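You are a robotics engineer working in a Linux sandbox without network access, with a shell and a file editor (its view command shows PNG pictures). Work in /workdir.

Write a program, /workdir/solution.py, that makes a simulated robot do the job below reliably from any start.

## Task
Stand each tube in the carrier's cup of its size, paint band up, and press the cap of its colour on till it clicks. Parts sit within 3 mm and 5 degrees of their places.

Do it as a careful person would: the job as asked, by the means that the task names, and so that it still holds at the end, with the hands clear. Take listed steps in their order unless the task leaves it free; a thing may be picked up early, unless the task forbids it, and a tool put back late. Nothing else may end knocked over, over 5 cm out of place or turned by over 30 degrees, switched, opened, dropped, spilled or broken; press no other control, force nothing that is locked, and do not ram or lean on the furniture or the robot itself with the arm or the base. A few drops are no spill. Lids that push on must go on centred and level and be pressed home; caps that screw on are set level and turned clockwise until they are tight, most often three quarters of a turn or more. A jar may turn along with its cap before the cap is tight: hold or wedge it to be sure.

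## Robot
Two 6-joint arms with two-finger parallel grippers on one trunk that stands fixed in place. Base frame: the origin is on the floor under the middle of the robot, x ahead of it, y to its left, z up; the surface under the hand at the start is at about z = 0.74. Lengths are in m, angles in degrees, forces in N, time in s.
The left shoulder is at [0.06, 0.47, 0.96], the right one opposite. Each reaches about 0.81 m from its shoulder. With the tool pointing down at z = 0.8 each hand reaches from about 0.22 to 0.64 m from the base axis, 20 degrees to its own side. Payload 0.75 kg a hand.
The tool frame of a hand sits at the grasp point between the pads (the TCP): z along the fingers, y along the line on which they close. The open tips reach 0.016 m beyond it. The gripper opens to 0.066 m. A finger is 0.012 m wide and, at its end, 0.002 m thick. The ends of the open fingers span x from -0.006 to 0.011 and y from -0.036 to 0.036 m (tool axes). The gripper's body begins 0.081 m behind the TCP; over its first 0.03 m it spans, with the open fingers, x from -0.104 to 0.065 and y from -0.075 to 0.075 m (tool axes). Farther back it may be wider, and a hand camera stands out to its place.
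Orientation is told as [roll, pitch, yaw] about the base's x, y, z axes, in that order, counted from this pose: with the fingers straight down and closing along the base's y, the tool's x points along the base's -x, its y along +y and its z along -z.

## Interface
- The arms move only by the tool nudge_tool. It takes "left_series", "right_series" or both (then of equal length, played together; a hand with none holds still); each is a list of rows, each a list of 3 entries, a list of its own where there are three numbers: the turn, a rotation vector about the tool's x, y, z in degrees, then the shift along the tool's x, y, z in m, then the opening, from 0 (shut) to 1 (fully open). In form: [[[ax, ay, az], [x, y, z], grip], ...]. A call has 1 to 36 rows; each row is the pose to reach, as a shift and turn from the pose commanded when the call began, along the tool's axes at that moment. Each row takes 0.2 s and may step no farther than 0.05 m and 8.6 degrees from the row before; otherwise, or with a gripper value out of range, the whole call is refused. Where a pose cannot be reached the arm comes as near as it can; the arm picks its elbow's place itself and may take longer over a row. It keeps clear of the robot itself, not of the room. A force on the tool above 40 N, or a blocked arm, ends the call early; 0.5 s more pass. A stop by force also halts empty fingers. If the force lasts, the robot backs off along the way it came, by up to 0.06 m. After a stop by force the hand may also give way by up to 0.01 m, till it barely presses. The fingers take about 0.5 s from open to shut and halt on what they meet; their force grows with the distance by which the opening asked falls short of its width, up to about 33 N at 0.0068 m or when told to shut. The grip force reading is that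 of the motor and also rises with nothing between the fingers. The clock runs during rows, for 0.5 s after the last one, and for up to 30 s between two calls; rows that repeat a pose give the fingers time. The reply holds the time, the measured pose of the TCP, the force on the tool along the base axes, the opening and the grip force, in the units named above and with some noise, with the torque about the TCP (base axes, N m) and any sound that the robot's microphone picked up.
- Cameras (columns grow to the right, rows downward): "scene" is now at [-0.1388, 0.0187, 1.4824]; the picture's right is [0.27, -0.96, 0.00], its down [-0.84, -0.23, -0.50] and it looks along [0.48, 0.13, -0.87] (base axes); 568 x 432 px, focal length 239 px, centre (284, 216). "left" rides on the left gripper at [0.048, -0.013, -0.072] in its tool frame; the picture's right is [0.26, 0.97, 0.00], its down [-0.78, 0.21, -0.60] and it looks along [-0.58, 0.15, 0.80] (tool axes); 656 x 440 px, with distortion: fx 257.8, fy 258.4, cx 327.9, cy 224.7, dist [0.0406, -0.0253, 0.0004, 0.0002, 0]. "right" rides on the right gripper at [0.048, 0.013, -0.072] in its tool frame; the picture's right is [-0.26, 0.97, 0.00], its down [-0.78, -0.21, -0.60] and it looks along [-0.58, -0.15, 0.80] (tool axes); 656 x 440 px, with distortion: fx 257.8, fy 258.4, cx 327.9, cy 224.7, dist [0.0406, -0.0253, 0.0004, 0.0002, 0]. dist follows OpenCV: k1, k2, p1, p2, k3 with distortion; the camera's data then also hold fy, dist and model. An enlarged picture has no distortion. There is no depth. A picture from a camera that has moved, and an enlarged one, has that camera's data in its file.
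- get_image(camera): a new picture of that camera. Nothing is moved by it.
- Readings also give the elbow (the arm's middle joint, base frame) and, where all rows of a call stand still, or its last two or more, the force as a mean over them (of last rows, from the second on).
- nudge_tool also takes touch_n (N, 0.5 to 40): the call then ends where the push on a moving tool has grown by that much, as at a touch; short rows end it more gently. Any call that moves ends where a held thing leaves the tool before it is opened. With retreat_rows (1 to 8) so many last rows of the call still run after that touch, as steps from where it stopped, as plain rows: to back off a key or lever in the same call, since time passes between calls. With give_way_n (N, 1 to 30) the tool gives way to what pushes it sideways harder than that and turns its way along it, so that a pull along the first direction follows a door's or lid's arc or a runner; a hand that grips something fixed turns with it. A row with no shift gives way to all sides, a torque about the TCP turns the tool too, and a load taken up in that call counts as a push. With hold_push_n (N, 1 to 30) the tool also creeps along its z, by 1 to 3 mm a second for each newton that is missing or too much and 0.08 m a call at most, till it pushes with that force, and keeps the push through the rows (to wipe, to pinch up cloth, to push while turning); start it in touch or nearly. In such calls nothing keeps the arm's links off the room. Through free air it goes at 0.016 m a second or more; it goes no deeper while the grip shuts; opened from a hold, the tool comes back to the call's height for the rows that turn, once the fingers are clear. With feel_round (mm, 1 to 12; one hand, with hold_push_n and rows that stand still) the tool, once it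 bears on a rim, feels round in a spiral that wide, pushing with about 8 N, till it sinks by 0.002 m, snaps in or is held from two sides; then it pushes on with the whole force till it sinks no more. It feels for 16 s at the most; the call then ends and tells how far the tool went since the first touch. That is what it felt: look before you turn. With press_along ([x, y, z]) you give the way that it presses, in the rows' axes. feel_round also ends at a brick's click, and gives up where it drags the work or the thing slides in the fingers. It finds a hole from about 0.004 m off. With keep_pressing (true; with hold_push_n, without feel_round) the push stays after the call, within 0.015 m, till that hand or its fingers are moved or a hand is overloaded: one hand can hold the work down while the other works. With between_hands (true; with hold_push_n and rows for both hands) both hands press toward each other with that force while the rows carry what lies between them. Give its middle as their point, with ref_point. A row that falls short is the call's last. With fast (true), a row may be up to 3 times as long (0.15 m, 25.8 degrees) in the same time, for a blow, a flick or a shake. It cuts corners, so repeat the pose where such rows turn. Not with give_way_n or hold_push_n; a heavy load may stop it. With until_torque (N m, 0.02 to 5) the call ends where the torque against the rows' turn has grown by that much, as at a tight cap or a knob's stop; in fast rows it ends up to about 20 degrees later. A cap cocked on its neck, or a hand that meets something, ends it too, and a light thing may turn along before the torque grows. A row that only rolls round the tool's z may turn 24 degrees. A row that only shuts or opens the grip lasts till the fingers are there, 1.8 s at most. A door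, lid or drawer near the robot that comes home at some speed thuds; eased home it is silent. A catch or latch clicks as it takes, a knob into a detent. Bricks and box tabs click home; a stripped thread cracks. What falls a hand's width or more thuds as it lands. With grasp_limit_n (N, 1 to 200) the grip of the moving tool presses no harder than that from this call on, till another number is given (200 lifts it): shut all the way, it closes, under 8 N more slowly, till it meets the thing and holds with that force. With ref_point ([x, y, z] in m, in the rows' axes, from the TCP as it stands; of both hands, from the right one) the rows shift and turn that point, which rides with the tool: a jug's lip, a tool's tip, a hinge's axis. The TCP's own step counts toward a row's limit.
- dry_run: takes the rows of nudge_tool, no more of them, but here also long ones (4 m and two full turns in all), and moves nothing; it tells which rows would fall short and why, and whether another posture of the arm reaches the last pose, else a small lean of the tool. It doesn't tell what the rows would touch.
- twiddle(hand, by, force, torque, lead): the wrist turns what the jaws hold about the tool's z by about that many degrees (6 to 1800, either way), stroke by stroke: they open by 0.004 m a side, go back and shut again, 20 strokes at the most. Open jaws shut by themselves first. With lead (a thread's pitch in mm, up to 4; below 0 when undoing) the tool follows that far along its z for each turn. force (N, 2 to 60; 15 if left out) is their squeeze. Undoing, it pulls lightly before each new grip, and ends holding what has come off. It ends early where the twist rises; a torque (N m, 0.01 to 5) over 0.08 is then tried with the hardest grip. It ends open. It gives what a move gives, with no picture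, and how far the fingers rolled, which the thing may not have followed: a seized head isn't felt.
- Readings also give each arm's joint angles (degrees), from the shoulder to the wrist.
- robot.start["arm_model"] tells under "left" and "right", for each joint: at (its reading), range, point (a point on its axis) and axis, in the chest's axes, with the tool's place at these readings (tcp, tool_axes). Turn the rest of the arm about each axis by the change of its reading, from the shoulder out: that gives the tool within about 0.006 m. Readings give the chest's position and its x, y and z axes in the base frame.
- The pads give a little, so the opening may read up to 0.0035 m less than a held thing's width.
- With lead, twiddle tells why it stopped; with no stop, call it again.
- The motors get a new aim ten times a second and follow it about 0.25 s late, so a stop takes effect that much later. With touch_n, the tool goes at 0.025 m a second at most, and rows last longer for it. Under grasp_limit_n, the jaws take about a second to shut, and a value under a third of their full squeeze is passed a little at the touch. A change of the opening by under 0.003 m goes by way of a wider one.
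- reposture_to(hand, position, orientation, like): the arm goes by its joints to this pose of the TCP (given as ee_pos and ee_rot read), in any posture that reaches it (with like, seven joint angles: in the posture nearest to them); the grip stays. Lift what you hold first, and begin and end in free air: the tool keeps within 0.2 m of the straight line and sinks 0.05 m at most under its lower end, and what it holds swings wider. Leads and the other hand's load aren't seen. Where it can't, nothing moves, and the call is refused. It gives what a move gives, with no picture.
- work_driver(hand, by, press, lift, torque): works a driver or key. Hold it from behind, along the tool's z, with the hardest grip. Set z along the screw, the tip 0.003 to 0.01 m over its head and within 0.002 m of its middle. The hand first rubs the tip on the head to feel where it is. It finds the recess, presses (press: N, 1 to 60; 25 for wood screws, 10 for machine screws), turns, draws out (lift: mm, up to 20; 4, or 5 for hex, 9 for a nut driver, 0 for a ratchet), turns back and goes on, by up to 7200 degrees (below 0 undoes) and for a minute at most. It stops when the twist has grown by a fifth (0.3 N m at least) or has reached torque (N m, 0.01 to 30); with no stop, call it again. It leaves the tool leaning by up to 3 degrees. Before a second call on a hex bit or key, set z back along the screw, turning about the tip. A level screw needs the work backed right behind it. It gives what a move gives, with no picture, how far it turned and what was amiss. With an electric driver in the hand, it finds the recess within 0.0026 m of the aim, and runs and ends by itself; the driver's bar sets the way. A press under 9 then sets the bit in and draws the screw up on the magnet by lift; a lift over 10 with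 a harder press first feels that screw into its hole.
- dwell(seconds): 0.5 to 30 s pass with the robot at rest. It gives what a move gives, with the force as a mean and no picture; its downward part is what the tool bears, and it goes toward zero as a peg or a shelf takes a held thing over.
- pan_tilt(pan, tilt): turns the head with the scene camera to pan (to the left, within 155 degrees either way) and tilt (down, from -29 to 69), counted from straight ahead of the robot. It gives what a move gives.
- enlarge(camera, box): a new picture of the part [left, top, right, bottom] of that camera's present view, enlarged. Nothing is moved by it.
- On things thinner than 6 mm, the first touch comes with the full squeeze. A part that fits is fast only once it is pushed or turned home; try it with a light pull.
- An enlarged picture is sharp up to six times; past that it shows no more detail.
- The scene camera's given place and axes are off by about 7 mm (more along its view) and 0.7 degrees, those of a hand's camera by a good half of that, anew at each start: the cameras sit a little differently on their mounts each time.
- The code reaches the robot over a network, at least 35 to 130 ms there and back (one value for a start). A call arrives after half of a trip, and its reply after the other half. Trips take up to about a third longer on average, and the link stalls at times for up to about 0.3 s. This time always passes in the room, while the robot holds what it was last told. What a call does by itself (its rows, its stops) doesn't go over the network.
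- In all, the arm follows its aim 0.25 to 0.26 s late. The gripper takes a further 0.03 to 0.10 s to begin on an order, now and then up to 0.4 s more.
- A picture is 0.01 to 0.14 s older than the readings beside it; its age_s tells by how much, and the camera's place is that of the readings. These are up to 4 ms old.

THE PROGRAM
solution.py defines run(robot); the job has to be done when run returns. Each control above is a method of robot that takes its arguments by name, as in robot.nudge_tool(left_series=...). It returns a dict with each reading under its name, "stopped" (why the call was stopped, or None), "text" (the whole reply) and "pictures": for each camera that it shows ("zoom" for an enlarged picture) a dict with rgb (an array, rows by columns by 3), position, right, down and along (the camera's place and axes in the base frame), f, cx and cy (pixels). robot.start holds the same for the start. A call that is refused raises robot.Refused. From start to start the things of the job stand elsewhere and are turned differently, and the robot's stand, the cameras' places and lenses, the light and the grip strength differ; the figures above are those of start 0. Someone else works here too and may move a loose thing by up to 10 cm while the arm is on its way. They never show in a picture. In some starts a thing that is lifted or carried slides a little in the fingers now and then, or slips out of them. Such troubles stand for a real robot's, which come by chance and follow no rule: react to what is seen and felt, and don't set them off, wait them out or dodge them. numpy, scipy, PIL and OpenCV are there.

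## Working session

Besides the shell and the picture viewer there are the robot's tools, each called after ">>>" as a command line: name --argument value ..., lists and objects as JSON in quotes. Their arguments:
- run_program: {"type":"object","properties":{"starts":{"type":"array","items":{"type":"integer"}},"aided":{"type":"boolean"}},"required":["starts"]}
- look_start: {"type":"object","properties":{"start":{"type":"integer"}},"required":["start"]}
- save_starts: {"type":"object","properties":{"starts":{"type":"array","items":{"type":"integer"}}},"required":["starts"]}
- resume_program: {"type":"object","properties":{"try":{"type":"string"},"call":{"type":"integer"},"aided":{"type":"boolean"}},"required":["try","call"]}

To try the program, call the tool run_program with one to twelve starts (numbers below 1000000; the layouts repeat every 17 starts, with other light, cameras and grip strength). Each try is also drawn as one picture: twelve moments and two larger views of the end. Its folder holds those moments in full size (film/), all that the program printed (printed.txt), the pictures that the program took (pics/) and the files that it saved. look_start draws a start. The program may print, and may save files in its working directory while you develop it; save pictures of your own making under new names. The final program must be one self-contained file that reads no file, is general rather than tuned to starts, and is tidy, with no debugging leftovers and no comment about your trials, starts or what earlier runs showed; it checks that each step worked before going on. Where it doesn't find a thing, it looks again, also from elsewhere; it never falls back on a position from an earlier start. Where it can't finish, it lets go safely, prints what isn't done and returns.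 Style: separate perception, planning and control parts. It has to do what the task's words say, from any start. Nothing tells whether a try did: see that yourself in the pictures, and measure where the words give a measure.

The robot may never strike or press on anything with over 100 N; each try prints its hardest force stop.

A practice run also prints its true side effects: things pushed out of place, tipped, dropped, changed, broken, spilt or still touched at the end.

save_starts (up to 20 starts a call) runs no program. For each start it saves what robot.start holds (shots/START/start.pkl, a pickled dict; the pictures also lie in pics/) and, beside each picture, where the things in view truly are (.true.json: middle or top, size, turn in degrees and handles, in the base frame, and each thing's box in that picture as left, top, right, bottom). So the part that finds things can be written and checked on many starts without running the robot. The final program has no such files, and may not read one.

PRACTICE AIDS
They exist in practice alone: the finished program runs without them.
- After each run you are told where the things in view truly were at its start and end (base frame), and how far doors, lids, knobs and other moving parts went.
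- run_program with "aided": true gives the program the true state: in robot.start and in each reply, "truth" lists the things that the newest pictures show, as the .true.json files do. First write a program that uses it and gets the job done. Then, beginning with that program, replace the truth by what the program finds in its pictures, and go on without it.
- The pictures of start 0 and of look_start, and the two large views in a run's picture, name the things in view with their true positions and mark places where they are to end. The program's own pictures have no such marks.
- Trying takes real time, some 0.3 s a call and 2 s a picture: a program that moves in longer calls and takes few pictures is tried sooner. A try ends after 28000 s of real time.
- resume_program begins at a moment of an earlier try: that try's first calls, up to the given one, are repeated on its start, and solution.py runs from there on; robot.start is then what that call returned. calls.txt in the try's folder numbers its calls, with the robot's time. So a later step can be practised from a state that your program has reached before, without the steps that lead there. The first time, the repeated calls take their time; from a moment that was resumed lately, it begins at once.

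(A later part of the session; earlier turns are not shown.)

```bash
cd /workdir/dev; cat src/b_belief.py src/c_vision.py
```

```text
# --------------------------------------------------------------------------
# Perception: the estimate
# --------------------------------------------------------------------------

def spreads(x, y, z, about_x, about_y, about_z):
    """A covariance of a pose from its spreads in millimetres and degrees."""
    return np.diag(np.r_[np.array([x, y, z]) / 1000,
                         np.array([about_x, about_y, about_z]) * DEG] ** 2)


def in_frame(covariance, axes):
    """A covariance along the parent's axes, told along a child's axes."""
    change = adjoint(pose_of(axes=axes.T))
    return change @ covariance @ change.T


Sighting = namedtuple("Sighting", "pose weights residual share surprise")


class Belief:
    """A Kalman filter over the parts, the cameras' mounts and the arms.

    Parts and cameras hang in a tree, on the table (None), on a hand or on
    another part.  A joint differs from its reading by a fixed offset, by a
    flex under gravity and by a slack that changes as the arm moves.
    """

    OFFSET = np.array([0.7, 0.8, 0.8, 1.5, 1.5, 2.5]) * DEG
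    FLEX = np.array([0.0, 0.1, 0.15, 0.5, 0.5, 0.0]) * DEG
    SLACK = np.array([0.06, 0.08, 0.08, 0.2, 0.2, 0.2]) * DEG
    SLACK_TRAVEL = 40 * DEG
    FIT_ERROR = spreads(0.1, 0.1, 0.1, 0.1, 0.1, 0.1)

    def __init__(self, chains, parts):
        self.chains = chains
        self.joints = {side: np.zeros(6) for side in SIDES}
        self.openings = {side: FULL_OPENING for side in SIDES}
        self.errors = {side: np.zeros((3, 6)) for side in SIDES}
        self.parent, self.local, self.block, self.mounts = {}, {}, {}, {}
        self.parts, self.fixtures = parts, []
        cameras = [("camera", name) for name in SIDES + ("scene",)]
        size = 0
        for node in list(SIDES) + cameras + parts:
            self.block[node] = slice(size, size + (18 if node in SIDES else 6))
            size = self.block[node].stop
        self.covariance = np.zeros((size, size))
        for side in SIDES:
            self.restart(side, np.diag(np.r_[self.OFFSET, self.FLEX, self.SLACK] ** 2))
            self.put(("camera", side), side, np.eye(4), spreads(4, 4, 4, 0.4, 0.4, 0.4))
        self.put(("camera", "scene"), None, np.eye(4), spreads(5, 5, 9, 0.6, 0.6, 0.6))

    def restart(self, node, covariance):
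        block = self.block[node]
        self.covariance[block, :] = self.covariance[:, block] = 0
        self.covariance[block, block] = covariance

    def put(self, node, parent, local, covariance):
        self.parent[node], self.local[node] = parent, local
        self.restart(node, covariance)

    def hang(self, part, parent, pose, covariance):
        """Hang a part on a parent; the covariance is along the parent's axes."""
        local = inverse(self.pose(parent)) @ pose
        self.put(part, parent, local, in_frame(covariance, local[:3, :3]))

    def doubt(self, part, covariance):
        """Widen a part's covariance, along its parent's axes."""
        block = self.block[part]
        self.covariance[block, block] += in_frame(covariance, self.local[part][:3, :3])

    def forget(self, part):
        self.parent.pop(part, None)

    def knows(self, part):
        return part in self.parent and (
            self.parent[part] not in self.parts or self.knows(self.parent[part]))

    def held_by(self, side):
        return next((part for part in self.parts if self.parent.get(part) == side), None)

    def take_reading(self, side, q, opening):
        keep = np.exp(-length(q - self.joints[side]) / self.SLACK_TRAVEL)
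        slack = slice(self.block[side].stop - 6, self.block[side].stop)
        self.errors[side][2] *= keep
        self.covariance[slack, :] *= keep
        self.covariance[:, slack] *= keep
        self.covariance[slack, slack] += np.diag((1 - keep ** 2) * self.SLACK ** 2)
        self.joints[side], self.openings[side] = q, opening

    def take_mount(self, camera, told):
        """Follow the place that a camera's latest picture tells for it."""
        node = ("camera", camera)
        if camera in SIDES:
            told = inverse(self.chains[camera].pose(self.joints[camera])) @ told
        before = self.mounts.get(camera, np.eye(4))
        self.local[node] = told @ inverse(before) @ self.local[node]
        self.mounts[camera] = told

    def torques(self, side, q):
        held = self.held_by(side)
        return self.chains[side].torques(q, held.mass if held else 0)

    def joint_error(self, side, q):
        offset, flex, slack = self.errors[side]
        return offset + flex * self.torques(side, q) + slack

    def true_joints(self, side):
        return self.joints[side] + self.joint_error(side, self.joints[side])

    def pose(self, node):
        if node is None:
            return np.eye(4)
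        if node in SIDES:
            return self.chains[node].pose(self.true_joints(node))
        return self.pose(self.parent[node]) @ self.local[node]

    def jacobian(self, node):
        """How the state moves a node, as a twist about the base's origin."""
        if node is None or node in SIDES:
            jacobian = np.zeros((6, len(self.covariance)))
            if node:
                joints = self.chains[node].jacobian(self.true_joints(node))
                flex = joints * self.torques(node, self.joints[node])
                jacobian[:, self.block[node]] = np.hstack([joints, flex, joints])
            return jacobian
        jacobian = self.jacobian(self.parent[node])
        jacobian[:, self.block[node]] = adjoint(self.pose(node))
        return jacobian

    def relative(self, part, viewer):
        """A part's pose in a viewer's frame, and its Jacobian in its own."""
        pose = self.pose(part)
        jacobian = adjoint(inverse(pose)) @ (self.jacobian(part) - self.jacobian(viewer))
        return inverse(self.pose(viewer)) @ pose, jacobian

    def expect(self, part, viewer):
        pose, jacobian = self.relative(part, viewer)
        return pose, jacobian @ self.covariance @ jacobian.T

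    def fuse(self, part, viewer, sighting):
        weights, total = sighting.weights, np.zeros(len(self.covariance))
        noise = np.eye(6) + weights @ self.FIT_ERROR @ weights.T
        for _ in range(3):
            pose, jacobian = self.relative(part, viewer)
            rows = weights @ jacobian
            miss = sighting.residual - weights @ to_twist(inverse(sighting.pose) @ pose)
            spread = rows @ self.covariance
            gain = np.linalg.solve(spread @ rows.T + noise, spread).T
            step = gain @ (miss + rows @ total) - total
            total += step
            for side in SIDES:
                self.errors[side] += step[self.block[side]].reshape(3, 6)
            for node in self.parent:
                self.local[node] = self.local[node] @ from_twist(step[self.block[node]])
        covariance = self.covariance - gain @ spread
        self.covariance = (covariance + covariance.T) / 2

    def layout(self):
        """The pose of every part whose place is known."""
        return {part: self.pose(part) for part in self.parts if self.knows(part)}

    def arm_balls(self, side):
        return np.vstack(self.chains[side].balls(self.true_joints(side), self.openings[side]))


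def solids(layout, extra=()):
    rows = [row for part, pose in layout.items() for row in part.cylinders(pose)]
    return Cylinders(rows + list(extra))


# --------------------------------------------------------------------------
# Perception: fitting outlines to a picture
# --------------------------------------------------------------------------

def log_colour(rgb):
    return np.log(np.maximum(rgb, 0) + 20)


def tint_rise(change, tints):
    """How strongly a change of log colour looks like entering each tint."""
    steel = ~np.any(tints, axis=-1)
    return np.where(steel, length(change), np.sum(change * tints, axis=-1))


class View:
    """A picture with its lens; points are given in the camera's frame."""

    def __init__(self, camera, picture):
        self.node = ("camera", camera)
        self.rgb = np.asarray(picture["rgb"], np.float32)
        self.size = np.array(self.rgb.shape[1::-1])
        self.focal = np.array([picture["f"], picture.get("fy", picture["f"])])
        self.centre = np.array([picture["cx"], picture["cy"]]) - 0.5
        self.lens = picture.get("dist", np.zeros(5))
        self.smooth = cv2.GaussianBlur(self.rgb, (0, 0), 0.6)
        self.slope_maps = {}

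    def project(self, points):
        x, y = (points[..., i] / np.maximum(points[..., 2], 1e-3) for i in (0, 1))
        k1, k2, p1, p2, k3 = self.lens
        r2 = np.minimum(x * x + y * y, 2.6)
        gain = 1 + r2 * (k1 + r2 * (k2 + r2 * k3))
        bent = np.stack([x * gain + 2 * p1 * x * y + p2 * (r2 + 2 * x * x),
                         y * gain + p1 * (r2 + 2 * y * y) + 2 * p2 * x * y], axis=-1)
        return bent * self.focal + self.centre

    def shows(self, points, border=3):
        pixels = self.project(points)
        inside = np.all((pixels > border) & (pixels < self.size - 1 - border), axis=-1)
        return inside & (points[..., 2] > 0.01)

    def sample(self, pixels):
        return cv2.remap(self.smooth, pixels.astype(np.float32), None, cv2.INTER_CUBIC,
                         borderMode=cv2.BORDER_REPLICATE)

    def slopes(self, pixels, blur):
        """The step of log colour along the rows and the columns."""
        if blur not in self.slope_maps:
            soft = cv2.GaussianBlur(log_colour(self.rgb), (0, 0), blur)
            maps = 2.5 * blur * np.stack(np.gradient(soft, axis=(1, 0)), axis=2)
            maps[[0, -1]] = maps[:, [0, -1]] = 0
            self.slope_maps[blur] = maps
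        index = np.clip(np.rint(pixels).astype(int), 0, self.size - 1)
        return self.slope_maps[blur][index[..., 1], index[..., 0]]


class Trace:
    """The part of an outline that a view shows, in pixels."""

    def __init__(self, view, part, pose, hidden):
        outline = part.outline(inverse(pose)[:3, 3])
        outline = outline[view.shows(carry(pose, outline[:, :3]))]
        outline = outline[~hidden(pose, outline)]
        points, tangents, outwards, self.tints = np.split(outline, 4, axis=1)
        self.pixels = view.project(carry(pose, points))
        self.count = len(points)
        gradient = np.stack([(view.project(carry(pose, points + step)) - self.pixels) / 1e-5
                             for step in 1e-5 * np.eye(3)], axis=-1)
        along = unit(np.einsum("nij,nj->ni", gradient, tangents))
        normals = along[:, ::-1] * (1, -1)
        ways = np.einsum("ni,nij,nj->n", normals, gradient, outwards)
        self.normals = normals * np.sign(ways)[:, None]
        self.motion = np.concatenate([gradient, np.cross(points[:, None], gradient)], axis=-1)
        self.scale = view.focal[0] / length(carry(pose, points))


class OutlineFit:
    """Finds a part near where it is expected in a view."""

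    LEAST_POINTS = 20
    TRIALS = 1200

    def __init__(self, view, part, hidden):
        self.view, self.part, self.hidden = view, part, hidden

    def trace(self, pose):
        return Trace(self.view, self.part, pose, self.hidden)

    def fit(self, pose, covariance):
        """The best match as a sighting, or None if too little is in view."""
        values, vectors = np.linalg.eigh(covariance)
        root = vectors * np.sqrt(np.maximum(values, 0))
        trace = self.trace(pose)
        if trace.count < self.LEAST_POINTS:
            return None
        steps = self.search(trace, root)
        for reach in (4.0, 2.5, 1.5):
            fitted = pose @ from_twist(root @ steps)
            trace = self.trace(fitted)
            if trace.count < self.LEAST_POINTS:
                return None
            reach *= max(1.0, np.median(trace.scale) / 4000)
            rows, offsets, near = self.match(trace, root, steps, reach)
            steps = steps + np.linalg.solve(root.T @ rows.T @ rows @ root + np.eye(6),
                                            root.T @ rows.T @ offsets - steps)
        basis, weights = np.linalg.qr(rows)
        return Sighting(fitted, weights, basis.T @ offsets, np.mean(near), length(steps))

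    def search(self, trace, root):
        """Try many poses from the covariance, on ever sharper edge maps."""
        some = np.unique(np.linspace(0, trace.count - 1, 90).astype(int))
        modes = trace.motion[some] @ root
        _, sizes, axes = np.linalg.svd(modes.reshape(-1, 6), full_matrices=False)
        sizes = sizes / np.sqrt(len(some)) + 1e-9
        random = np.random.default_rng(0)
        best, stride = np.zeros((1, 6)), 1.4 * sizes[0]
        while stride > 1.2:
            jumps = random.normal(size=(self.TRIALS, 6)) * np.minimum(1.4, stride / sizes)
            trials = np.vstack([best, np.resize(best, jumps.shape) + jumps @ axes])
            pixels = trace.pixels[some] + np.einsum("nij,kj->kni", modes, trials)
            blur = 2 ** int(np.clip(np.log2(stride / 3), 0, 3))
            slopes = self.view.slopes(pixels, blur)
            change = -np.einsum("knic,ni->knc", slopes, trace.normals[some])
            scores = np.mean(np.tanh(tint_rise(change, trace.tints[some]) / 0.4), axis=1)
            scores -= 0.004 * np.sum(trials ** 2, axis=1)
            best, stride = trials[np.argsort(-scores)[:20]], stride / 2.2
        return best[0]

    def find_edges(self, trace, reach):
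        """For each point, how far out along its normal the likeliest edge lies."""
        places = np.arange(-np.ceil(reach) - 2.5, np.ceil(reach) + 2.6, 0.5)
        across = trace.pixels[:, None] + places[:, None] * trace.normals[:, None]
        along = (trace.normals[:, ::-1] * (1, -1))[:, None]
        profile = np.mean([self.view.sample(across + k * along) for k in (-1, 0, 1)], axis=0)
        steep = length(profile[:, 5:-3] - profile[:, 3:-5])
        logs = log_colour(profile)
        rise = tint_rise(logs[:, 1:-9] - logs[:, 9:-1], trace.tints[:, None])
        before, here, after = steep[:, :-2], steep[:, 1:-1], steep[:, 2:]
        places = places[5:-5] + 0.25 * (before - after) / np.minimum(before - 2 * here + after, -1e-6)
        worth = np.tanh(rise / 0.4) * np.exp(-0.5 * (places / reach) ** 2)
        worth *= (here >= before) & (here > after) & (rise > 0.12) & (here > 3)
        index = np.arange(trace.count), np.argmax(worth, axis=1)
        return np.where(worth[index] > 0, places[index], 0), worth[index] > 0

    def match(self, trace, root, steps, reach):
        """Weighted equations for the twist that takes the trace onto the edges.

        Stray edges count less, and an even swelling of the outline, which blur
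        can cause, is partly put down to the picture.
        """
        offsets, found = self.find_edges(trace, reach)
        rows = np.einsum("ni,nij->nj", trace.normals, trace.motion)
        noise = np.hypot(0.45, 0.00015 * trace.scale)
        design = np.c_[rows @ root, np.full(trace.count, 0.3)]
        misses = offsets
        for _ in range(4):
            weights = found / noise / (1 + (misses / np.maximum(noise, reach / 3)) ** 2)
            weighted = design * weights[:, None]
            change = np.linalg.solve(weighted.T @ weighted + np.eye(7),
                                     weighted.T @ (offsets * weights) - np.r_[steps, 0])
            misses = offsets - design @ change
        weights = weights * 0.6
        swell = 0.3 * weights
        damping = (1 - 1 / np.sqrt(1 + swell @ swell)) / max(swell @ swell, 1e-9)
        equations = np.c_[rows, offsets] * weights[:, None]
        equations -= damping * np.outer(swell, swell @ equations)
        return equations[:, :6], equations[:, 6], found & (np.abs(misses) < 1.7 * noise)
```

```bash
cd /workdir/dev; cat src/d_eyes.py src/e_plan.py
```

```text
# --------------------------------------------------------------------------
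# Perception: looking at the parts and searching for them
# --------------------------------------------------------------------------

FOUND, MISSING, HIDDEN = "found", "missing", "hidden"
WORK_AREA = np.array([[0.12, -0.62], [0.85, 0.62]])


def box_around(centre, size):
    return centre + size * np.array(list(itertools.product((-1, 1), repeat=3)))


class Eyes:
    """Takes pictures and corrects the belief with what they show."""

    GOOD_SHARE = 0.55
    MOST_SURPRISE = 4.5
    MOST_ZOOM = 6
    LEEWAY = {"carrier": spreads(10, 10, 0, 0, 0, 4), "held": spreads(8, 1, 8, 1, 10, 1),
              "standing": spreads(1.5, 1.5, 3, 2, 2, 0), "loose": spreads(10, 10, 0, 0, 0, 6)}

    def __init__(self, rig, belief):
        self.rig, self.belief = rig, belief
        self.whole = {name: self.admit(name, picture)
                      for name, picture in rig.robot.start["pictures"].items()}

    def admit(self, camera, picture):
        self.belief.take_mount(camera, picture_pose(picture))
        return View(camera, picture)

    def take(self, camera, focus=None):
        """A view of the camera, enlarged around the focus points if any."""
        self.rig.come_to_rest()
        if focus is None:
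            return self.admit(camera, self.rig.picture(camera))
        whole = self.whole[camera]
        pixels = whole.project(carry(inverse(self.belief.pose(whole.node)), focus))
        low, high = (np.clip(ends, 0, whole.size) for ends in (pixels.min(0), pixels.max(0)))
        size = whole.size * np.clip(np.max((high - low) / whole.size), 1 / self.MOST_ZOOM, 1)
        corner = np.clip((low + high - size) / 2, 0, whole.size - size)
        box = [int(round(value)) for value in np.r_[corner, corner + size]]
        return self.admit(camera, self.rig.picture(camera, box))

    def hider(self, view, part):
        """A test of which points of the part's outline can't be made out."""
        belief = self.belief
        camera = belief.pose(view.node)
        eye = camera[:3, 3]
        balls = np.vstack([belief.arm_balls(side) for side in SIDES])
        balls[:, 3] += 0.02 * length(balls[:, :3] - eye)
        others = solids({other: pose for other, pose in belief.layout().items()
                         if other is not part})

        def hidden(pose, outline):
            pose = camera @ pose
            points = carry(pose, outline[:, :3])
            itself = Cylinders(part.cylinders(pose))
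            mask = (balls_hide(balls, eye, points) | others.hide(eye, points, 0.0004)
                    | itself.hide(eye, points, -0.0004))
            black = np.all(outline[:, 9:] == TINTS["black"], axis=1)
            if black.any():
                beside = carry(pose, outline[:, :3] + 0.002 * outline[:, 6:9])
                mask |= black & (itself.hide(eye, beside, 0, beyond=True)
                                 | balls_hide(balls, eye, beside, beyond=True))
            return mask

        return hidden

    def sight(self, view, part, leeway=None):
        pose, covariance = self.belief.expect(part, view.node)
        if leeway is not None:
            covariance = covariance + in_frame(leeway, self.belief.local[part][:3, :3])
        return OutlineFit(view, part, self.hider(view, part)).fit(pose, covariance)

    def convincing(self, sighting):
        return (sighting is not None and sighting.share > self.GOOD_SHARE
                and sighting.surprise < self.MOST_SURPRISE)

    def leeway(self, part):
        parent = self.belief.parent[part]
        return self.LEEWAY["carrier" if isinstance(part, Carrier) else "loose" if parent is None
                           else "held" if parent in SIDES else "standing"]

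    def find(self, view, part):
        """Look for a part where it should be, then a little way around."""
        sighting = self.sight(view, part)
        if sighting is None:
            return HIDDEN
        if not self.convincing(sighting):
            sighting = self.sight(view, part, self.leeway(part))
            if not self.convincing(sighting):
                return MISSING
            self.belief.doubt(part, self.leeway(part))
        self.belief.fuse(part, view.node, sighting)
        return FOUND

    def look(self, camera, parts, focus=None):
        view = self.take(camera, focus)
        return {part: self.find(view, part) for part in parts if self.belief.knows(part)}


class Survey:
    """Finds the parts anywhere on the table with the scene camera."""

    SURE_SHARE = 0.7

    def __init__(self, eyes):
        self.eyes, self.belief = eyes, eyes.belief
        corners = [(x, y, TABLE) for x in WORK_AREA[:, 0] for y in WORK_AREA[:, 1]]
        self.view = eyes.take("scene", np.array(corners))
        self.camera = self.belief.pose(self.view.node)
        self.close_ups = []
        middle = self.seen_from_above(self.grid(0.02)[8:-8, 10:-10], TABLE)
        self.wood = np.median(middle, axis=(0, 1))

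    @staticmethod
    def grid(step):
        xs, ys = (np.arange(low, high, step) for low, high in WORK_AREA.T)
        return np.stack(np.meshgrid(xs, ys, indexing="ij"), axis=-1)

    def seen_from_above(self, places, height):
        points = np.concatenate([places, np.full(places.shape[:-1] + (1,), height)], axis=-1)
        return log_colour(self.view.sample(self.view.project(carry(inverse(self.camera), points))))

    def close_up(self, centre, size):
        for view in self.close_ups:
            if view.shows(carry(inverse(self.camera), box_around(centre, size))).all():
                return view
        self.close_ups.append(self.eyes.take("scene", box_around(centre, size + (0.01, 0.05, 0))))
        return self.close_ups[-1]

    def view_of(self, part, pose):
        if isinstance(part, Carrier):
            return self.close_up(pose[:3, 3], np.abs(pose[:3, 0]) * 0.12 + (0.06, 0.06, 0.04))
        return self.close_up(pose[:3, 3], np.abs(pose[:3, 2]) * part.half + (0.04, 0.04, 0.02))

    def patches(self, colour, height, step=0.002):
        """The middles of patches of a colour, of the size of a band or a cap."""
        change = self.seen_from_above(self.grid(step), height) - self.wood
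        rises = np.stack([change @ TINTS[name] for name in TUBE_RADII])
        own = change @ TINTS[colour]
        mask = (own > 0.55) & (own >= rises.max(axis=0) - 1e-6)
        _, _, stats, middles = cv2.connectedComponentsWithStats(mask.astype(np.uint8))
        sizes = stats[:, 2:4].max(axis=1) * step
        areas = stats[:, 4] * step ** 2
        chosen = [i for i in np.argsort(-areas) if areas[i] > 4e-5 and sizes[i] < 0.085]
        return [np.r_[WORK_AREA[0] + middles[i, ::-1] * step, height] for i in chosen[:5]]

    def carrier_guesses(self, carrier, step=0.004):
        """Poses at which four black spots in a row stand on a light plate."""
        grid = self.grid(step)
        dark = self.seen_from_above(grid, TABLE + 0.027) - self.wood
        dark = cv2.blur(np.clip(dark @ TINTS["black"] / 0.9, 0, 1), (5, 5))
        light = self.seen_from_above(grid, TABLE + carrier.floor) - self.wood
        light = (light @ TINTS["grey"] > 0.2) & (light @ TINTS["black"] < 0.3)
        light = cv2.blur(light.astype(float), (3, 3))
        cups = np.array([(x, 0) for x in carrier.cups.values()])
        plate = np.array([(x, y) for x in np.linspace(-0.135, 0.135, 7) for y in (-0.038, 0.029)])

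        def mean_at(image, middles, points):
            index = np.rint((middles[:, None] + points - WORK_AREA[0]) / step).astype(int)
            index = np.clip(index, 0, np.array(image.shape) - 1)
            return image[index[..., 0], index[..., 1]].mean(axis=1)

        spots = grid[(dark > 0.6) & (cv2.blur(light, (21, 21)) > 0.1)]
        guesses = []
        for heading in np.arange(0, 360, 4) * DEG if len(spots) else ():
            axes = rotation(0, 0, heading)
            turn = axes[:2, :2].T
            middles = spots - cups[2] @ turn
            scores = 2 * mean_at(dark, middles, cups @ turn) + mean_at(light, middles, plate @ turn)
            guesses.append((scores.max(), np.r_[middles[scores.argmax()], TABLE], axes))
        guesses.sort(key=lambda guess: -guess[0])
        return [(pose_of(middle, axes), spreads(6, 6, 0.3, 0.1, 0.1, 3))
                for _, middle, axes in guesses[:8]]

    def cap_guesses(self, cap):
        return [(pose_of(spot), spreads(6, 6, 0.3, 0.3, 0.3, 0))
                for spot in self.free_patches(cap, TABLE + cap.half)]

    def tube_guesses(self, tube):
        guesses = []
        for spot in self.free_patches(tube, TABLE + tube.radius + 0.009):
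            for heading in np.arange(0, 360, 30) * DEG:
                pose = lying(spot, heading) @ pose_of(-np.mean(tube.band) * UP)
                guesses.append((pose, spreads(9, 9, 8, 0.7, 0.7, 10)))
        return guesses

    def free_patches(self, part, height):
        """Patches of the part's colour that no other part accounts for."""
        spots = self.patches(part.colour, height)
        others = solids({other: pose for other, pose in self.belief.layout().items()
                         if getattr(other, "colour", None) == part.colour and other is not part})
        eye = self.camera[:3, 3]
        return [spot for spot in spots if not others.hide(eye, spot[None], 0.002, beyond=True)[0]]

    def confirm(self, part):
        """Whether a part is still about where it was thought to be."""
        return self.belief.knows(part) and self.eyes.find(
            self.view_of(part, self.belief.pose(part)), part) != MISSING

    def search(self, part):
        """Try the guesses for a part and keep the one that fits best."""
        belief = self.belief
        belief.forget(part)
        guess = {Carrier: self.carrier_guesses, Cap: self.cap_guesses, Tube: self.tube_guesses}
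        results = []
        for pose, covariance in guess[type(part)](part):
            view = self.view_of(part, pose)
            belief.hang(part, None, pose, covariance)
            sighting = self.eyes.sight(view, part)
            if sighting is not None and sighting.share > self.SURE_SHARE:
                results.append((sighting.share, view, sighting, covariance))
        belief.forget(part)
        if not results:
            return False
        _, view, sighting, covariance = max(results, key=lambda result: result[0])
        belief.hang(part, None, self.at_rest(part, belief.pose(view.node) @ sighting.pose),
                    covariance)
        belief.fuse(part, view.node, sighting)
        return True

    @staticmethod
    def at_rest(part, pose):
        """The nearest pose in which the part rests level."""
        if isinstance(part, Tube):
            return righted(pose, unit(pose[:3, 2] * (1, 1, 0)))
        height = TABLE + (part.half if isinstance(part, Cap) else 0)
        return righted(shifted(pose, (height - pose[2, 3]) * UP))


# --------------------------------------------------------------------------
# Planning
# --------------------------------------------------------------------------

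Stance = namedtuple("Stance", "cost side grip q")
Move = namedtuple("Move", "cost pick place relay")
NO_STANCE = Stance(np.inf, None, None, None)
NO_MOVE = Move(np.inf, None, None, None)


def cheapest(options, fallback):
    return min(options, key=lambda option: option.cost, default=fallback)


def grip_pose(slant, height, depth):
    """A part's pose in the tool frame.

    The fingers are slanted from its axis, meet it so high above its middle,
    and hold it so far beyond the tool's centre point.
    """
    axes = tool_axes(0, slant).T
    return pose_of((PAD_X, 0, depth) - height * axes[:, 2], axes)


def opening_for(part):
    return min(2 * part.radius + 0.02, FULL_OPENING)


class Planner:
    """Chooses grips, postures and paths; postures are true joint angles."""

    LIFT = 0.06
    LEAST_GAP = 0.004
    TRAVEL_GAP = 0.03
    ROOM = np.array([[0.0, -0.75, TABLE], [0.83, 0.75, 1.4]])

    def __init__(self, belief, carrier, tubes, caps):
        self.belief, self.chains = belief, belief.chains
        self.carrier, self.tubes, self.caps = carrier, tubes, caps
        self.pedestals = [np.r_[chain.shoulder[:2], TABLE + 0.05, UP, 0.05, 0.09]
                          for chain in self.chains.values()]

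    # Single postures

    def obstacles(self, layout, without=()):
        kept = {part: pose for part, pose in layout.items()
                if part not in without and self.belief.parent.get(part) not in SIDES}
        return solids(kept, self.belief.fixtures + self.pedestals)

    def margin(self, side, q):
        return self.chains[side].margin(q - self.belief.errors[side][0])

    def strain(self, side, q):
        """How awkward a posture is: near a stop, or with a straight joint."""
        margin, wrist, elbow = self.margin(side, q) / DEG, abs(q[4]) / DEG, q[2] / DEG
        if margin < 2 or wrist < 10 or elbow < 22:
            return np.inf
        return (max(0, 12 - margin) ** 2 / 50 + max(0, 28 - wrist) ** 2 / 120
                + max(0, 45 - elbow) ** 2 / 250 + 0.25 * abs(q[3]) + 0.05 * abs(q[5]))

    def follow(self, side, q, tool):
        """The posture for a tool pose that lies nearest to a given one."""
        near = [posture + np.round((q - posture) / (2 * np.pi)) * 2 * np.pi
                for posture in self.chains[side].postures(tool)]
        best = min(near, key=lambda posture: length(posture - q), default=None)
        return best if best is not None and self.margin(side, best) > 0 else None

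    def gap(self, side, q, opening, obstacles):
        fingers, body = self.chains[side].balls(q, opening)
        above_table = min(np.min(body[:, 2] - body[:, 3]),
                          np.min(fingers[:, 2] - fingers[:, 3]) + 0.02) - TABLE
        return min(obstacles.gap(np.vstack([fingers, body])), above_table)

    def stance(self, side, part, grip, pose, obstacles, way_out=UP):
        """The best posture that has the part at a pose and can draw back."""
        tool, options = pose @ inverse(grip), []
        for q in self.chains[side].postures(tool):
            cost = self.strain(side, q)
            back = self.follow(side, q, shifted(tool, self.LIFT * way_out)) if cost < np.inf else None
            if back is None or np.max(np.abs(back - q)) > 45 * DEG:
                continue
            gap = min(self.gap(side, posture, opening_for(part), obstacles)
                      for posture in (q, (q + back) / 2, back))
            if gap > self.LEAST_GAP:
                cost += 0.3 * min(self.strain(side, back), 5) + 4 * max(0, 1 - gap / 0.025) ** 2
                options.append(Stance(cost, side, grip, q))
        return cheapest(options, NO_STANCE)

    def best_stance(self, side, part, grip, pose, obstacles):
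        """The best stance among the ways round the part's axis."""
        if abs(pose[2, 2]) > 0.7:
            spins = [(0, angle) for angle in np.arange(0, 360, 10) * DEG]
        else:
            down = np.arctan2(-pose[2, 1], -pose[2, 0])
            spins = [(abs(roll) / 10, down + roll * DEG) for roll in (0, -10, 10, -20, 20)]
        options = []
        for extra, angle in spins:
            stance = self.stance(side, part, grip, spun(pose, angle), obstacles)
            options.append(stance._replace(cost=stance.cost + extra))
        return cheapest(options, NO_STANCE)

    # Moving a part

    def grips(self, part, pose, height=None):
        """The grips worth trying for a part that lies at a pose, with their costs."""
        if isinstance(part, Cap):
            return [(abs(slant - 30) / 30, grip_pose(slant * DEG, 0.002, 0.009))
                    for slant in (0, 15, 30, 40, 48, 55)]
        depth = max(0.002, TABLE + 0.02 - pose[2, 3])
        return [(abs(slant - 72) / 15, grip_pose(slant * DEG, height or 0.017, depth))
                for slant in (65, 72, 80, 90)]

    def home_of(self, part, layout):
        """The pose in which a part is to end."""
        carrier = self.carrier
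        if isinstance(part, Tube):
            return layout[carrier] @ carrier.cup(part.colour, carrier.floor + part.half)
        tube = self.tubes[part.colour]
        return layout[tube] @ pose_of((tube.half - part.depth + part.half) * UP)

    def placing(self, side, part, grip, layout):
        without = (part, self.tubes[part.colour])
        return self.best_stance(side, part, grip, self.home_of(part, layout),
                                self.obstacles(layout, without))

    def picking(self, side, part, grip, layout):
        return self.best_stance(side, part, grip, layout[part], self.obstacles(layout, (part,)))

    def direct_move(self, part, layout):
        options = []
        for side, (extra, grip) in itertools.product(SIDES, self.grips(part, layout[part])):
            pick = self.picking(side, part, grip, layout)
            if pick.cost < np.inf:
                place = self.placing(side, part, grip, layout)
                options.append(Move(extra + pick.cost + place.cost, pick, place, None))
        return cheapest(options, NO_MOVE)

    def best_placing(self, part, layout, sides=SIDES):
        options = []
        for side, (extra, grip) in itertools.product(sides, self.grips(part, pose_of(UP))):
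            place = self.placing(side, part, grip, layout)
            options.append(place._replace(cost=place.cost + extra))
        return cheapest(options, NO_STANCE)

    def handed_move(self, tube, layout):
        """One hand picks the tube low down and hands it to the other."""
        options = []
        for side in SIDES:
            pick = cheapest((self.picking(side, tube, grip, layout)
                             for _, grip in self.grips(tube, layout[tube], -0.014)), NO_STANCE)
            if pick.cost < np.inf:
                place = self.best_placing(tube, layout, [OTHER[side]])
                options.append(Move(5 + pick.cost + place.cost, pick, place, None))
        return cheapest(options, NO_MOVE)

    def free_spots(self, part, layout):
        """Places on the table with room around them, the roomiest first."""
        obstacles = self.obstacles(layout, (part,))
        spots = [np.array([x, y, TABLE]) for x in np.arange(0.28, 0.61, 0.04)
                 for y in np.arange(-0.32, 0.33, 0.04)]
        gaps = [obstacles.gap(np.r_[spot + 0.02 * UP, 0][None]) for spot in spots]
        order = np.argsort([0.1 * abs(spot[1]) - min(gap, 0.1) for spot, gap in zip(spots, gaps)])
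        return [spots[i] for i in order if gaps[i] > 0.05]

    def relayed_move(self, cap, layout):
        """The cap is first set down where a hand can take it as it needs to."""
        options = []
        for spot in self.free_spots(cap, layout)[:30:2]:
            rest = pose_of(spot + cap.half * UP)
            onward = self.direct_move(cap, {**layout, cap: rest})
            if onward.cost == np.inf:
                continue
            for side, (extra, grip) in itertools.product(SIDES, self.grips(cap, layout[cap])):
                pick = self.picking(side, cap, grip, layout)
                relay = self.picking(side, cap, grip, {**layout, cap: rest})
                cost = 5 + extra + pick.cost + relay.cost + onward.cost
                if cost < np.inf:
                    options.append(Move(cost, pick, onward.place, relay))
            if len(options) > 10:
                break
        return cheapest(options, NO_MOVE)

    def move(self, part, layout):
        direct = self.direct_move(part, layout)
        if direct.cost < 8:
            return direct
        other = self.handed_move if isinstance(part, Tube) else self.relayed_move
        return cheapest([direct, other(part, layout)], NO_MOVE)

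    def order(self, colours):
        """The order in which finished tubes are least in the way of the rest."""
        layout, costs = self.belief.layout(), {}

        def cost_of(colour, done):
            if (colour, done) not in costs:
                later = dict(layout)
                for name in done | {colour}:
                    later[self.tubes[name]] = self.home_of(self.tubes[name], later)
                    later[self.caps[name]] = self.home_of(self.caps[name], later)
                costs[colour, done] = sum(min(self.best_placing(part, later).cost, 100)
                                          for part in (self.tubes[colour], self.caps[colour]))
            return costs[colour, done]

        return list(min(itertools.permutations(colours), key=lambda order: sum(
            cost_of(colour, frozenset(order[:i])) for i, colour in enumerate(order))))

    def meeting(self, tube, giver, grip):
        """Stances for the giving and the taking hand, with the tube upright."""
        taker, held = OTHER[giver], self.belief.local[tube]
        obstacles, options = self.obstacles(self.belief.layout()), []
        for x, turn, spread in itertools.product((0.36, 0.44), (-20, 0, 20), (50, 65, 80)):
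            stances = []
            for side, hold in ((giver, held), (taker, grip)):
                heading = (turn - self.chains[side].sign * spread) * DEG
                pose = pose_of((x, 0, 1.0), rotation(0, 0, heading))
                way_out = -(pose @ inverse(hold))[:3, 2]
                stances.append(self.stance(side, tube, hold, pose, obstacles, way_out))
            cost = sum(stance.cost for stance in stances) + (80 - spread) / 30
            if cost < np.inf:
                options.append(Move(cost, *stances, None))
        return cheapest(options, NO_MOVE)

    # Looking and travelling

    def viewpoint(self, side, target, bearing, rise, distance, roll):
        """The postures that show a target in the free part of the hand's picture."""
        sight = tool_axes(bearing, np.pi / 2 - rise)[:, 2]
        axes = rotation(*sight * roll) @ tool_axes(bearing, np.pi / 2 - rise - 16 * DEG)
        eye = target - distance * sight
        tool = pose_of(eye - axes @ self.chains[side].camera[:3, 3], axes)
        return eye, [q for q in self.chains[side].postures(tool) if self.strain(side, q) < np.inf]

    def bearing(self, side, target):
        return np.arctan2(*(target - self.chains[side].shoulder)[1::-1])

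    def calibration_postures(self, side, target):
        """A few very different postures from which the hand sees the target."""
        obstacles, postures = self.obstacles(self.belief.layout()), []
        for turn, rise, roll in ((0, 70, 0), (0, 65, 70), (35, 35, 0), (-35, 35, 0), (0, 65, -70)):
            for distance in (0.27, 0.31, 0.36, 0.42):
                _, options = self.viewpoint(side, target, self.bearing(side, target) + turn * DEG,
                                            rise * DEG, distance, roll * DEG)
                options = [q for q in options if self.gap(side, q, FULL_OPENING, obstacles) > 0.07]
                if options:
                    postures.append(min(options, key=lambda q: self.strain(side, q)))
                    break
        return postures

    def watching(self, side, points, worker):
        """A posture that shows the points from across the working hand's way."""
        other, target = OTHER[side], points.mean(axis=0)
        obstacles = self.obstacles(self.belief.layout())
        standing = self.obstacles(self.belief.layout(), (self.carrier,))
        at_work = np.vstack(self.chains[other].balls(worker, FULL_OPENING))
        swept = np.vstack([at_work, at_work + (0, 0, 0.04, 0), self.belief.arm_balls(other)])
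        across = self.chains[other].pose(worker)[:3, 1]
        options = []
        for turn, rise, distance, roll in itertools.product(
                np.arange(-90, 91, 15), (25, 38, 50), (0.24, 0.3, 0.38, 0.46), (0, -50, 50)):
            bearing = self.bearing(side, target) + turn * DEG
            eye, postures = self.viewpoint(side, target, bearing, rise * DEG, distance, roll * DEG)
            if postures:
                blocked = balls_hide(at_work, eye, points) | standing.hide(eye, points, 0.004)
                cost = (10 * blocked.mean() + 6 * distance + abs(rise - 35) / 30
                        + 2 * (1 - abs(across[:2] @ (np.cos(bearing), np.sin(bearing)))))
                options += [Stance(cost + 0.5 * self.strain(side, q), side, None, q) for q in postures]
        for option in sorted(options, key=lambda option: option.cost):
            balls = np.vstack(self.chains[side].balls(option.q, FULL_OPENING))
            if min(self.gap(side, option.q, FULL_OPENING, obstacles), ball_gap(balls, swept)) > 0.04:
                return option.q
        return None

    def parked(self, side):
        chain = self.chains[side]
        place = chain.shoulder + (0.24, 0.08 * chain.sign, 0.06)
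        return chain.postures(pose_of(place, tool_axes(self.bearing(side, place), 0)))[0]

    def travel_gap(self, side):
        """A function that tells how much room a posture leaves the arm and its load."""
        belief, chain = self.belief, self.chains[side]
        obstacles, other = self.obstacles(belief.layout()), belief.arm_balls(OTHER[side])
        held, foreign = belief.held_by(side), belief.held_by(OTHER[side])
        load = carry_balls(belief.local[held], held.balls()) if held else np.zeros((0, 4))
        if foreign:
            other = np.vstack([other, carry_balls(belief.pose(foreign), foreign.balls())])

        def gap(q):
            tool = chain.pose(q)
            balls = np.vstack(chain.balls(q, belief.openings[side]) + (carry_balls(tool, load),))
            walls = min(np.min(tool[:3, 3] - self.ROOM[0]), np.min(self.ROOM[1] - tool[:3, 3]))
            return min(obstacles.gap(balls), ball_gap(balls, other), walls,
                       np.min(balls[:, 2] - balls[:, 3]) - TABLE)

        return gap

    def route(self, side, goal):
        """Postures to pass through, in straight lines of the joints, to the goal."""
        chain, start, gap = self.chains[side], self.belief.true_joints(side), self.travel_gap(side)
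        ends = [(chain.pose(q)[:3, 3], gap(q) - 0.003) for q in (start, goal)]

        def needed(q):
            place = chain.pose(q)[:3, 3]
            return min([self.TRAVEL_GAP] + [room + 0.1 * length(place - end) for end, room in ends])

        def clear(path):
            for a, b in zip(path, path[1:]):
                count = int(np.max(np.abs(b - a)) / (3 * DEG)) + 2
                if any(gap(q) < needed(q) for q in np.linspace(a, b, count)):
                    return False
            return True

        def raised(q, rise):
            above = self.follow(side, q, shifted(chain.pose(q), rise * UP)) if rise else None
            return [] if above is None else [above]

        rises = sorted(itertools.product((0, 0.05, 0.1, 0.15), repeat=2), key=sum)
        random = np.random.default_rng(0)
        for attempt in range(20 * len(rises)):
            first, last = rises[attempt % len(rises)]
            detour = []
            if attempt >= len(rises):
                middle = (start + goal) / 2 + random.normal(size=6) * (0.25, 0.2, 0.25, 0.4, 0.4, 0.4)
                detour = [np.clip(middle - (0, 0.35, 0, 0, 0, 0), chain.low + 0.1, chain.high - 0.1)]
            path = [start] + raised(start, first) + detour + raised(goal, last) + [goal]
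            if clear(path):
                return path[1:]
        raise Setback("there is no free way for the %s arm" % side)
```

```bash
cd /workdir/dev; cat src/f_control.py src/g_job.py build.py dbg.py; ls /workdir/runs /workdir/runs/013*; cat /workdir/show_truth.py
```

```text
# --------------------------------------------------------------------------
# Control
# --------------------------------------------------------------------------

class Rig:
    """The link to the robot; every reply is passed on to the arms."""

    def __init__(self, robot, belief):
        self.robot, self.at_rest = robot, True
        self.arms = {side: Arm(self, belief, side) for side in SIDES}
        self.read(robot.start)

    def read(self, reply):
        for arm in self.arms.values():
            arm.read(reply)

    def call(self, name, **arguments):
        try:
            return getattr(self.robot, name)(**arguments)
        except self.robot.Refused as refusal:
            raise Setback("%s was refused: %s" % (name, refusal)) from refusal

    def move(self, name, **arguments):
        reply = self.call(name, **arguments)
        self.at_rest = False
        self.read(reply)
        return reply

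    def come_to_rest(self):
        if not self.at_rest:
            self.move("dwell", seconds=0.8)
            self.at_rest = True

    def picture(self, camera, box=None):
        if box is None:
            return self.call("get_image", camera=camera)["pictures"][camera]
        return self.call("enlarge", camera=camera, box=box)["pictures"]["zoom"]


class Arm:
    """Drives one arm.  A joint sags under gravity and sticks within a band
    of its aim, so the aim is set that far ahead; what is left over is learnt
    from step to step, for each way that the joint turns.
    """

    SAG = np.array([0, 0.166, 0.16, 0.48, 0.48, 0]) * DEG
    STICK = np.array([0.28, 0.10, 0.22, 0.12, 0.12, 0.2]) * DEG
    STICK_PER_TORQUE = np.array([0, 0.083, 0.035, 0, 0, 0]) * DEG
    NEGLIGIBLE = np.array([0.03, 0.04, 0.05, 0.15, 0.1, 0.3]) * DEG
    LONGEST_STRIDE = 24 * DEG

    def __init__(self, rig, belief, side):
        self.rig, self.belief, self.side = rig, belief, side
        self.chain = belief.chains[side]
        self.q, self.aim, self.width = None, None, FULL_OPENING
        self.trims, self.opening = np.zeros((2, 6)), 1.0

    def read(self, reply):
        """The joint angles, refined by the finer reading of the tool's pose."""
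        q = np.delete(reply[self.side + "_joint angles"], 2) * DEG
        tool = self.chain.pose(q)
        weights = np.array([10, 10, 10, 1, 1, 1.0])
        rows = weights[:, None] * (adjoint(inverse(tool)) @ self.chain.jacobian(q))
        miss = weights * to_twist(inverse(tool) @ read_pose(reply, self.side))
        self.q = q + np.linalg.solve(rows.T @ rows + np.eye(6), rows.T @ miss)
        self.width = reply[self.side + "_gripper_width"]
        self.belief.take_reading(self.side, self.q, self.width)

    def send(self, aim):
        aim = np.clip(aim, self.chain.low + 0.2 * DEG, self.chain.high - 0.2 * DEG)
        tool = self.chain.pose(aim)
        angles = Rotation.from_matrix(tool[:3, :3] @ FINGERS_DOWN).as_euler("xyz", degrees=True)
        reply = self.rig.move("reposture_to", hand=self.side, position=tool[:3, 3].tolist(),
                              orientation=angles.tolist(),
                              like=np.insert(aim / DEG, 2, 0.0).tolist())
        self.aim = aim
        if reply["stopped"]:
            self.aim = None
            raise Setback("the %s arm was stopped: %s" % (self.side, reply["stopped"]))

    def play(self, q):
        """The middle and the half width of the band in which the joints stick."""
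        torques = self.belief.torques(self.side, q)
        return -self.SAG * torques, self.STICK + self.STICK_PER_TORQUE * np.abs(torques)

    def step(self, posture, learn=True):
        """One move toward a true posture."""
        goal = posture - self.belief.joint_error(self.side, posture)
        change = goal - self.q
        way = (change > 0).astype(int), np.arange(6)
        far = length(change) > 12 * DEG
        if far:
            self.trims *= 0.5
        sag, band = self.play(goal)
        aim = goal + sag + band * np.sign(change) + self.trims[way]
        moving = np.abs(change) > self.NEGLIGIBLE
        if self.aim is not None and not far:
            aim = np.where(moving, aim, self.aim)
        self.send(aim)
        if learn and not far:
            self.trims[way] += 0.6 * moving * (goal - self.q)
            self.trims = np.clip(self.trims, -0.6 * DEG, 0.6 * DEG)

    def travel(self, path):
        start = self.belief.true_joints(self.side)
        for goal in path:
            count = int(np.max(np.abs(goal - start)) / self.LONGEST_STRIDE) + 1
            for posture in np.linspace(start, goal, count + 1)[1:]:
                self.step(posture, learn=False)
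            start = goal

    def relax(self):
        """Stop pushing: aim at where the arm is."""
        self.send(self.q + self.play(self.q)[0])

    def hold_still(self, rows, **options):
        series = [[[0, 0, 0], [0, 0, 0], self.opening]] * rows
        return self.rig.move("nudge_tool", **{self.side + "_series": series}, **options)

    def set_fingers(self, width):
        self.opening = float(np.clip(width / FULL_OPENING, 0, 1))
        reply = self.hold_still(3)
        if reply["stopped"]:
            self.aim = None
            raise Setback("the %s hand was stopped: %s" % (self.side, reply["stopped"]))

    def press_down(self, force):
        """Push straight down with a force; tells whether something clicked."""
        down = -UP @ self.belief.pose(self.side)[:3, :3]
        reply = self.hold_still(8, hold_push_n=force, press_along=down.tolist())
        self.aim = None
        return any(word in reply.get("heard", "") for word in ("snap", "click"))


# --------------------------------------------------------------------------
# The job
# --------------------------------------------------------------------------

class Job:
    HEAD_POSES = ((0, 50), (14, 55), (-14, 45))

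    def __init__(self, robot):
        self.carrier = Carrier()
        self.tubes = {colour: Tube(colour) for colour in TUBE_RADII}
        self.caps = {colour: Cap(colour) for colour in TUBE_RADII}
        self.parts = [self.carrier, *self.caps.values(), *self.tubes.values()]
        self.belief = Belief({side: Chain(side, robot.start) for side in SIDES}, self.parts)
        self.rig = Rig(robot, self.belief)
        self.arms = self.rig.arms
        self.eyes = Eyes(self.rig, self.belief)
        self.planner = Planner(self.belief, self.carrier, self.tubes, self.caps)

    def travel(self, side, posture):
        self.arms[side].travel(self.planner.route(side, posture))

    def park(self, side):
        posture = self.planner.parked(side)
        if np.max(np.abs(posture - self.belief.true_joints(side))) > 6 * DEG:
            self.travel(side, posture)

    def survey(self):
        for side in SIDES:
            self.park(side)
        for pan, tilt in self.HEAD_POSES:
            self.rig.move("pan_tilt", pan=pan, tilt=tilt)
            self.eyes.take("scene")
            survey = Survey(self.eyes)
            lost = [part for part in self.parts if self.belief.parent.get(part) not in SIDES
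                    and not survey.confirm(part) and not survey.search(part)]
            if not lost:
                break

    def note_rack(self):
        """Tubes that lie above the table rest on two rails, which stay."""
        for tube in self.tubes.values():
            if self.belief.knows(tube):
                pose = self.belief.pose(tube)
                across = unit(np.cross(pose[:3, 2], UP))
                for along in (-0.04, 0.04):
                    centre = carry(pose, along * UP)
                    self.belief.fixtures.append(np.r_[centre[:2], TABLE + 0.018, across, 0.04, 0.009])

    def calibrate(self, side):
        """Learn an arm's errors from seeing the parts in several postures."""
        layout, shoulder = self.belief.layout(), self.belief.chains[side].shoulder
        nearest = sorted((pose[:3, 3] for pose in layout.values()), key=lambda p: length(p - shoulder))
        target = (np.mean(nearest[:4], axis=0) + layout[self.carrier][:3, 3]) / 2
        for posture in self.planner.calibration_postures(side, target):
            self.travel(side, posture)
            self.eyes.look(side, self.parts)
        self.park(side)


def run(robot):
    job = Job(robot)
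    job.survey()
    job.note_rack()
    for side in SIDES:
        job.calibrate(side)
import sys,glob,py_compile
src=''.join(open(f).read() for f in sorted(glob.glob('/workdir/dev/src/*.py')))
open('/workdir/dev/core.py','w').write(src)
if 'clean' not in sys.argv:
    d=open('/workdir/dev/dbg.py').read().replace('EXTRA',open('/workdir/dev/dbg2.py').read())
    src+="\nQUIET=('travel','park','home','steer','tip_error','standing','done','holding','check_hold','shift')\n"+d
    for f in sys.argv[1:]: src+=open(f).read()
open('/workdir/solution.py','w').write(src)
py_compile.compile('/workdir/solution.py',doraise=True)


# ======================= practice-only instrumentation =======================
import pickle, time, traceback, copy, os
np.set_printoptions(precision=2, suppress=True, linewidth=200)
OUT = open('out.txt', 'w')
DBG = dict(n=0, truth={}, looks=[], calls=[], job=None, pics=0)
def say(*a): print(*a, file=OUT, flush=True)
def truth_pose(part):
    t = DBG['truth'].get(part.name)
    if t is None: return None
    c = np.array(t['centre'], float)
    if isinstance(part, Carrier):
        R = rotation(0, 0, t['yaw'] * DEG)
        return pose_of(np.r_[c[:2], TABLE] + R @ (0, 0.006, 0), R)
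    return pose_of(c)
def note_truth(reply):
    for t in reply.get('truth', []) or []:
        n = t['name']
        if n == 'tube carrier': n = 'carrier'
        elif n.endswith('banded tube'): n = n.split()[0] + ' tube'
        elif n == 'end cap':
            n = {26: 'yellow', 31: 'red', 36: 'blue', 41: 'green'}.get(int(round(t['size'][0] * 1000)), '?') + ' cap'
        else: continue
        old = DBG['truth'].get(n)
        job = DBG['job']
        if old and job and length(np.array(old['centre']) - t['centre']) > 0.012:
            part = [p for p in job.parts if p.name == n]
            if part and job.belief.parent.get(part[0]) not in SIDES: say('   ## MOVED', DBG['n'], n, old['centre'], '->', t['centre'], t['yaw'], t['tilt'])
        DBG['truth'][n] = t
def err(belief, part):
    T = truth_pose(part)
    if T is None or not belief.knows(part): return ''
    return 'err %s tilt %s/%.1f' % ((belief.pose(part)[:3, 3] - T[:3, 3]) * 1000, DBG['truth'][part.name]['tilt'], lean_of(belief.pose(part)) / DEG)
def wrap(cls, name, before=None, after=None):
    f = getattr(cls, name)
    def g(self, *a, **k):
        if before: before(self, *a, **k)
        r = f(self, *a, **k)
        if after: after(self, r, *a, **k)
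        return r
    setattr(cls, name, g)
def _call(self, r, name, **k):
    DBG['n'] += 1
    note_truth(r)
    DBG['calls'].append(dict(n=DBG['n'], name=name, kw=k, r={a: b for a, b in r.items() if a not in ('pictures', 'text')}))
    if r.get('stopped'): say('   ## STOP', DBG['n'], name, r['stopped'])
    if r.get('heard'): say('   ## heard', DBG['n'], r['heard'])
wrap(Rig, 'call', after=_call)
def _admit(self, view, camera, picture):
    view.n = DBG['n']; view.meta = {a: b for a, b in picture.items() if a != 'rgb'}
wrap(Eyes, 'admit', after=_admit)
def _sight_before(self, view, part, leeway=None):
    DBG['snap'] = pickle.dumps(self.belief.__dict__) if False else None
def overlay(eyes, view, part, s):
    if not hasattr(view, 'canvas'): view.canvas = np.ascontiguousarray(view.rgb[:, :, ::-1].astype(np.uint8))
    fit = OutlineFit(view, part, eyes.hider(view, part)); tr = fit.trace(s.pose)
    if not tr.count: return
    off, found = fit.find_edges(tr, 1.5 * max(1.0, np.median(tr.scale) / 4000))
    for p, o, f, sc in zip(tr.pixels, off, found, tr.scale):
        cv2.circle(view.canvas, tuple(int(v) for v in p * 16), 14, (0, 255, 0) if f and abs(o) < 1.7 * np.hypot(.45, .00015 * sc) else (255, 0, 255), -1, cv2.LINE_AA, 4)
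    os.makedirs('ov', exist_ok=True); cv2.imwrite('ov/%03d_%s.jpg' % (view.n, view.node[1]), view.canvas, [1, 92])
    return tr.count
def _sight(self, s, view, part, leeway=None):
    DBG['last'] = (view, part, s, leeway is not None)
    if DBG.get('infind') and s is not None and not self.convincing(s):
        say('      poor', view.n, view.node[1], part.name, 'share %.2f surprise %.1f' % (s.share, s.surprise))
wrap(Eyes, 'sight', after=_sight)
def _find_before(self, view, part):
    DBG['infind'] = True
    b = self.belief
    DBG['looks'].append(dict(n=view.n, camera=view.node[1], meta=view.meta, part=part.name, joints=copy.deepcopy(b.joints), openings=dict(b.openings),
        errors=copy.deepcopy(b.errors), expect=b.expect(part, view.node), cam=b.pose(view.node), layout={p.name: T for p, T in b.layout().items()},
        parents={p.name: getattr(b.parent[p], 'name', b.parent[p]) for p in b.layout()}, truth=copy.deepcopy(DBG['truth'])))
    DBG['prev'] = b.expect(part, view.node)[0]
def _find(self, r, view, part):
    DBG['infind'] = False
    _, _, s, wide = DBG['last']; DBG['looks'][-1].update(result=r, sighting=None if s is None else tuple(s))
    if s is None: return
    cnt = overlay(self, view, part, s)
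    d = (self.belief.pose(view.node)[:3, :3] @ (s.pose[:3, 3] - DBG['prev'][:3, 3])) * 1000
    say('    ', view.n, view.node[1], part.name, r + (' WIDE' if wide else ''), 'n', cnt, 'share %.2f sur %.1f' % (s.share, s.surprise), 'innov', d, err(self.belief, part))
wrap(Eyes, 'find', _find_before, _find)
def _search(self, r, part):
    say('   search', part.name, r, self.belief.pose(part)[:3, 3] * 1000 if r else '', err(self.belief, part))
    if r: self.confirm(part)
wrap(Survey, 'search', after=_search)
def _init(self, r, robot):
    DBG['job'] = self; note_truth(robot.start)
wrap(Job, '__init__', after=_init)
def arm_report(b):
    for s in SIDES:
        sd = np.sqrt(np.diag(b.covariance))
        say('  ', s, 'off', b.errors[s][0] / DEG, 'sd', sd[b.block[s]][:6] / DEG, 'flex', b.errors[s][1] / DEG)
        if s in b.mounts:
            say('      mount', to_twist(inverse(b.mounts[s]) @ b.local['camera', s]) * np.r_[[1000] * 3, [1 / DEG] * 3], 'sd', sd[b.block['camera', s]] * np.r_[[1000] * 3, [1 / DEG] * 3])
def short(x):
    return getattr(x, 'name', None) or (x if isinstance(x, (str, int, float)) else '')
for _name in [n for n, f in vars(Job).items() if callable(f) and not n.startswith('_') and n not in QUIET]:
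    def _b(self, *a, _name=_name, **k):
        say('%d [%.0fs cpu %.0f] %s' % (DBG['n'], time.time() - DBG['t0'], time.process_time(), _name), *[short(x) for x in a])
    wrap(Job, _name, before=_b)
wrap(Job, 'calibrate', after=lambda self, r, side: arm_report(self.belief))
EXTRA
_run = run
def run(robot):
    DBG['t0'] = time.time()
    try:
        _run(robot)
    except BaseException:
        say(traceback.format_exc()); raise
    finally:
        say('end', DBG['n'], 'calls', round(time.time() - DBG['t0']), 's')
        if DBG['job']: arm_report(DBG['job'].belief)
        pickle.dump(dict(looks=DBG['looks'], calls=DBG['calls']), open('log.pkl', 'wb'))
/workdir/runs:
002_start0
003_start0
003_start17
004_start1
005_start0
006_start0
007_start0
008_start0
009_start0
009_start5
010_start0
011_start0
012_start0
013_start0

/workdir/runs/013_start0:
calls.txt
film
film.png
log.pkl
out.txt
ov
pics
printed.txt
solution.py
import json,pickle,sys
for i in range(17):
    s=pickle.load(open(f'shots/{i}/start.pkl','rb'))
    print('---',i,s['left_ee_pos'],s['right_ee_pos'],s['chest position'],s['head pan, tilt'], s['pictures']['scene']['position'], s['pictures']['scene']['f'], s['pictures']['left']['f'])
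    t=json.load(open(f'shots/{i}/pics/000_scene.true.json'))
    for th in t['things']:
        print('   ',th['name'],th['centre'],th['size'],th['yaw'],th['tilt'],th['foot_top_z'], {k:v for k,v in th.items() if k not in('name','centre','size','yaw','tilt','foot_top_z','box')})
```

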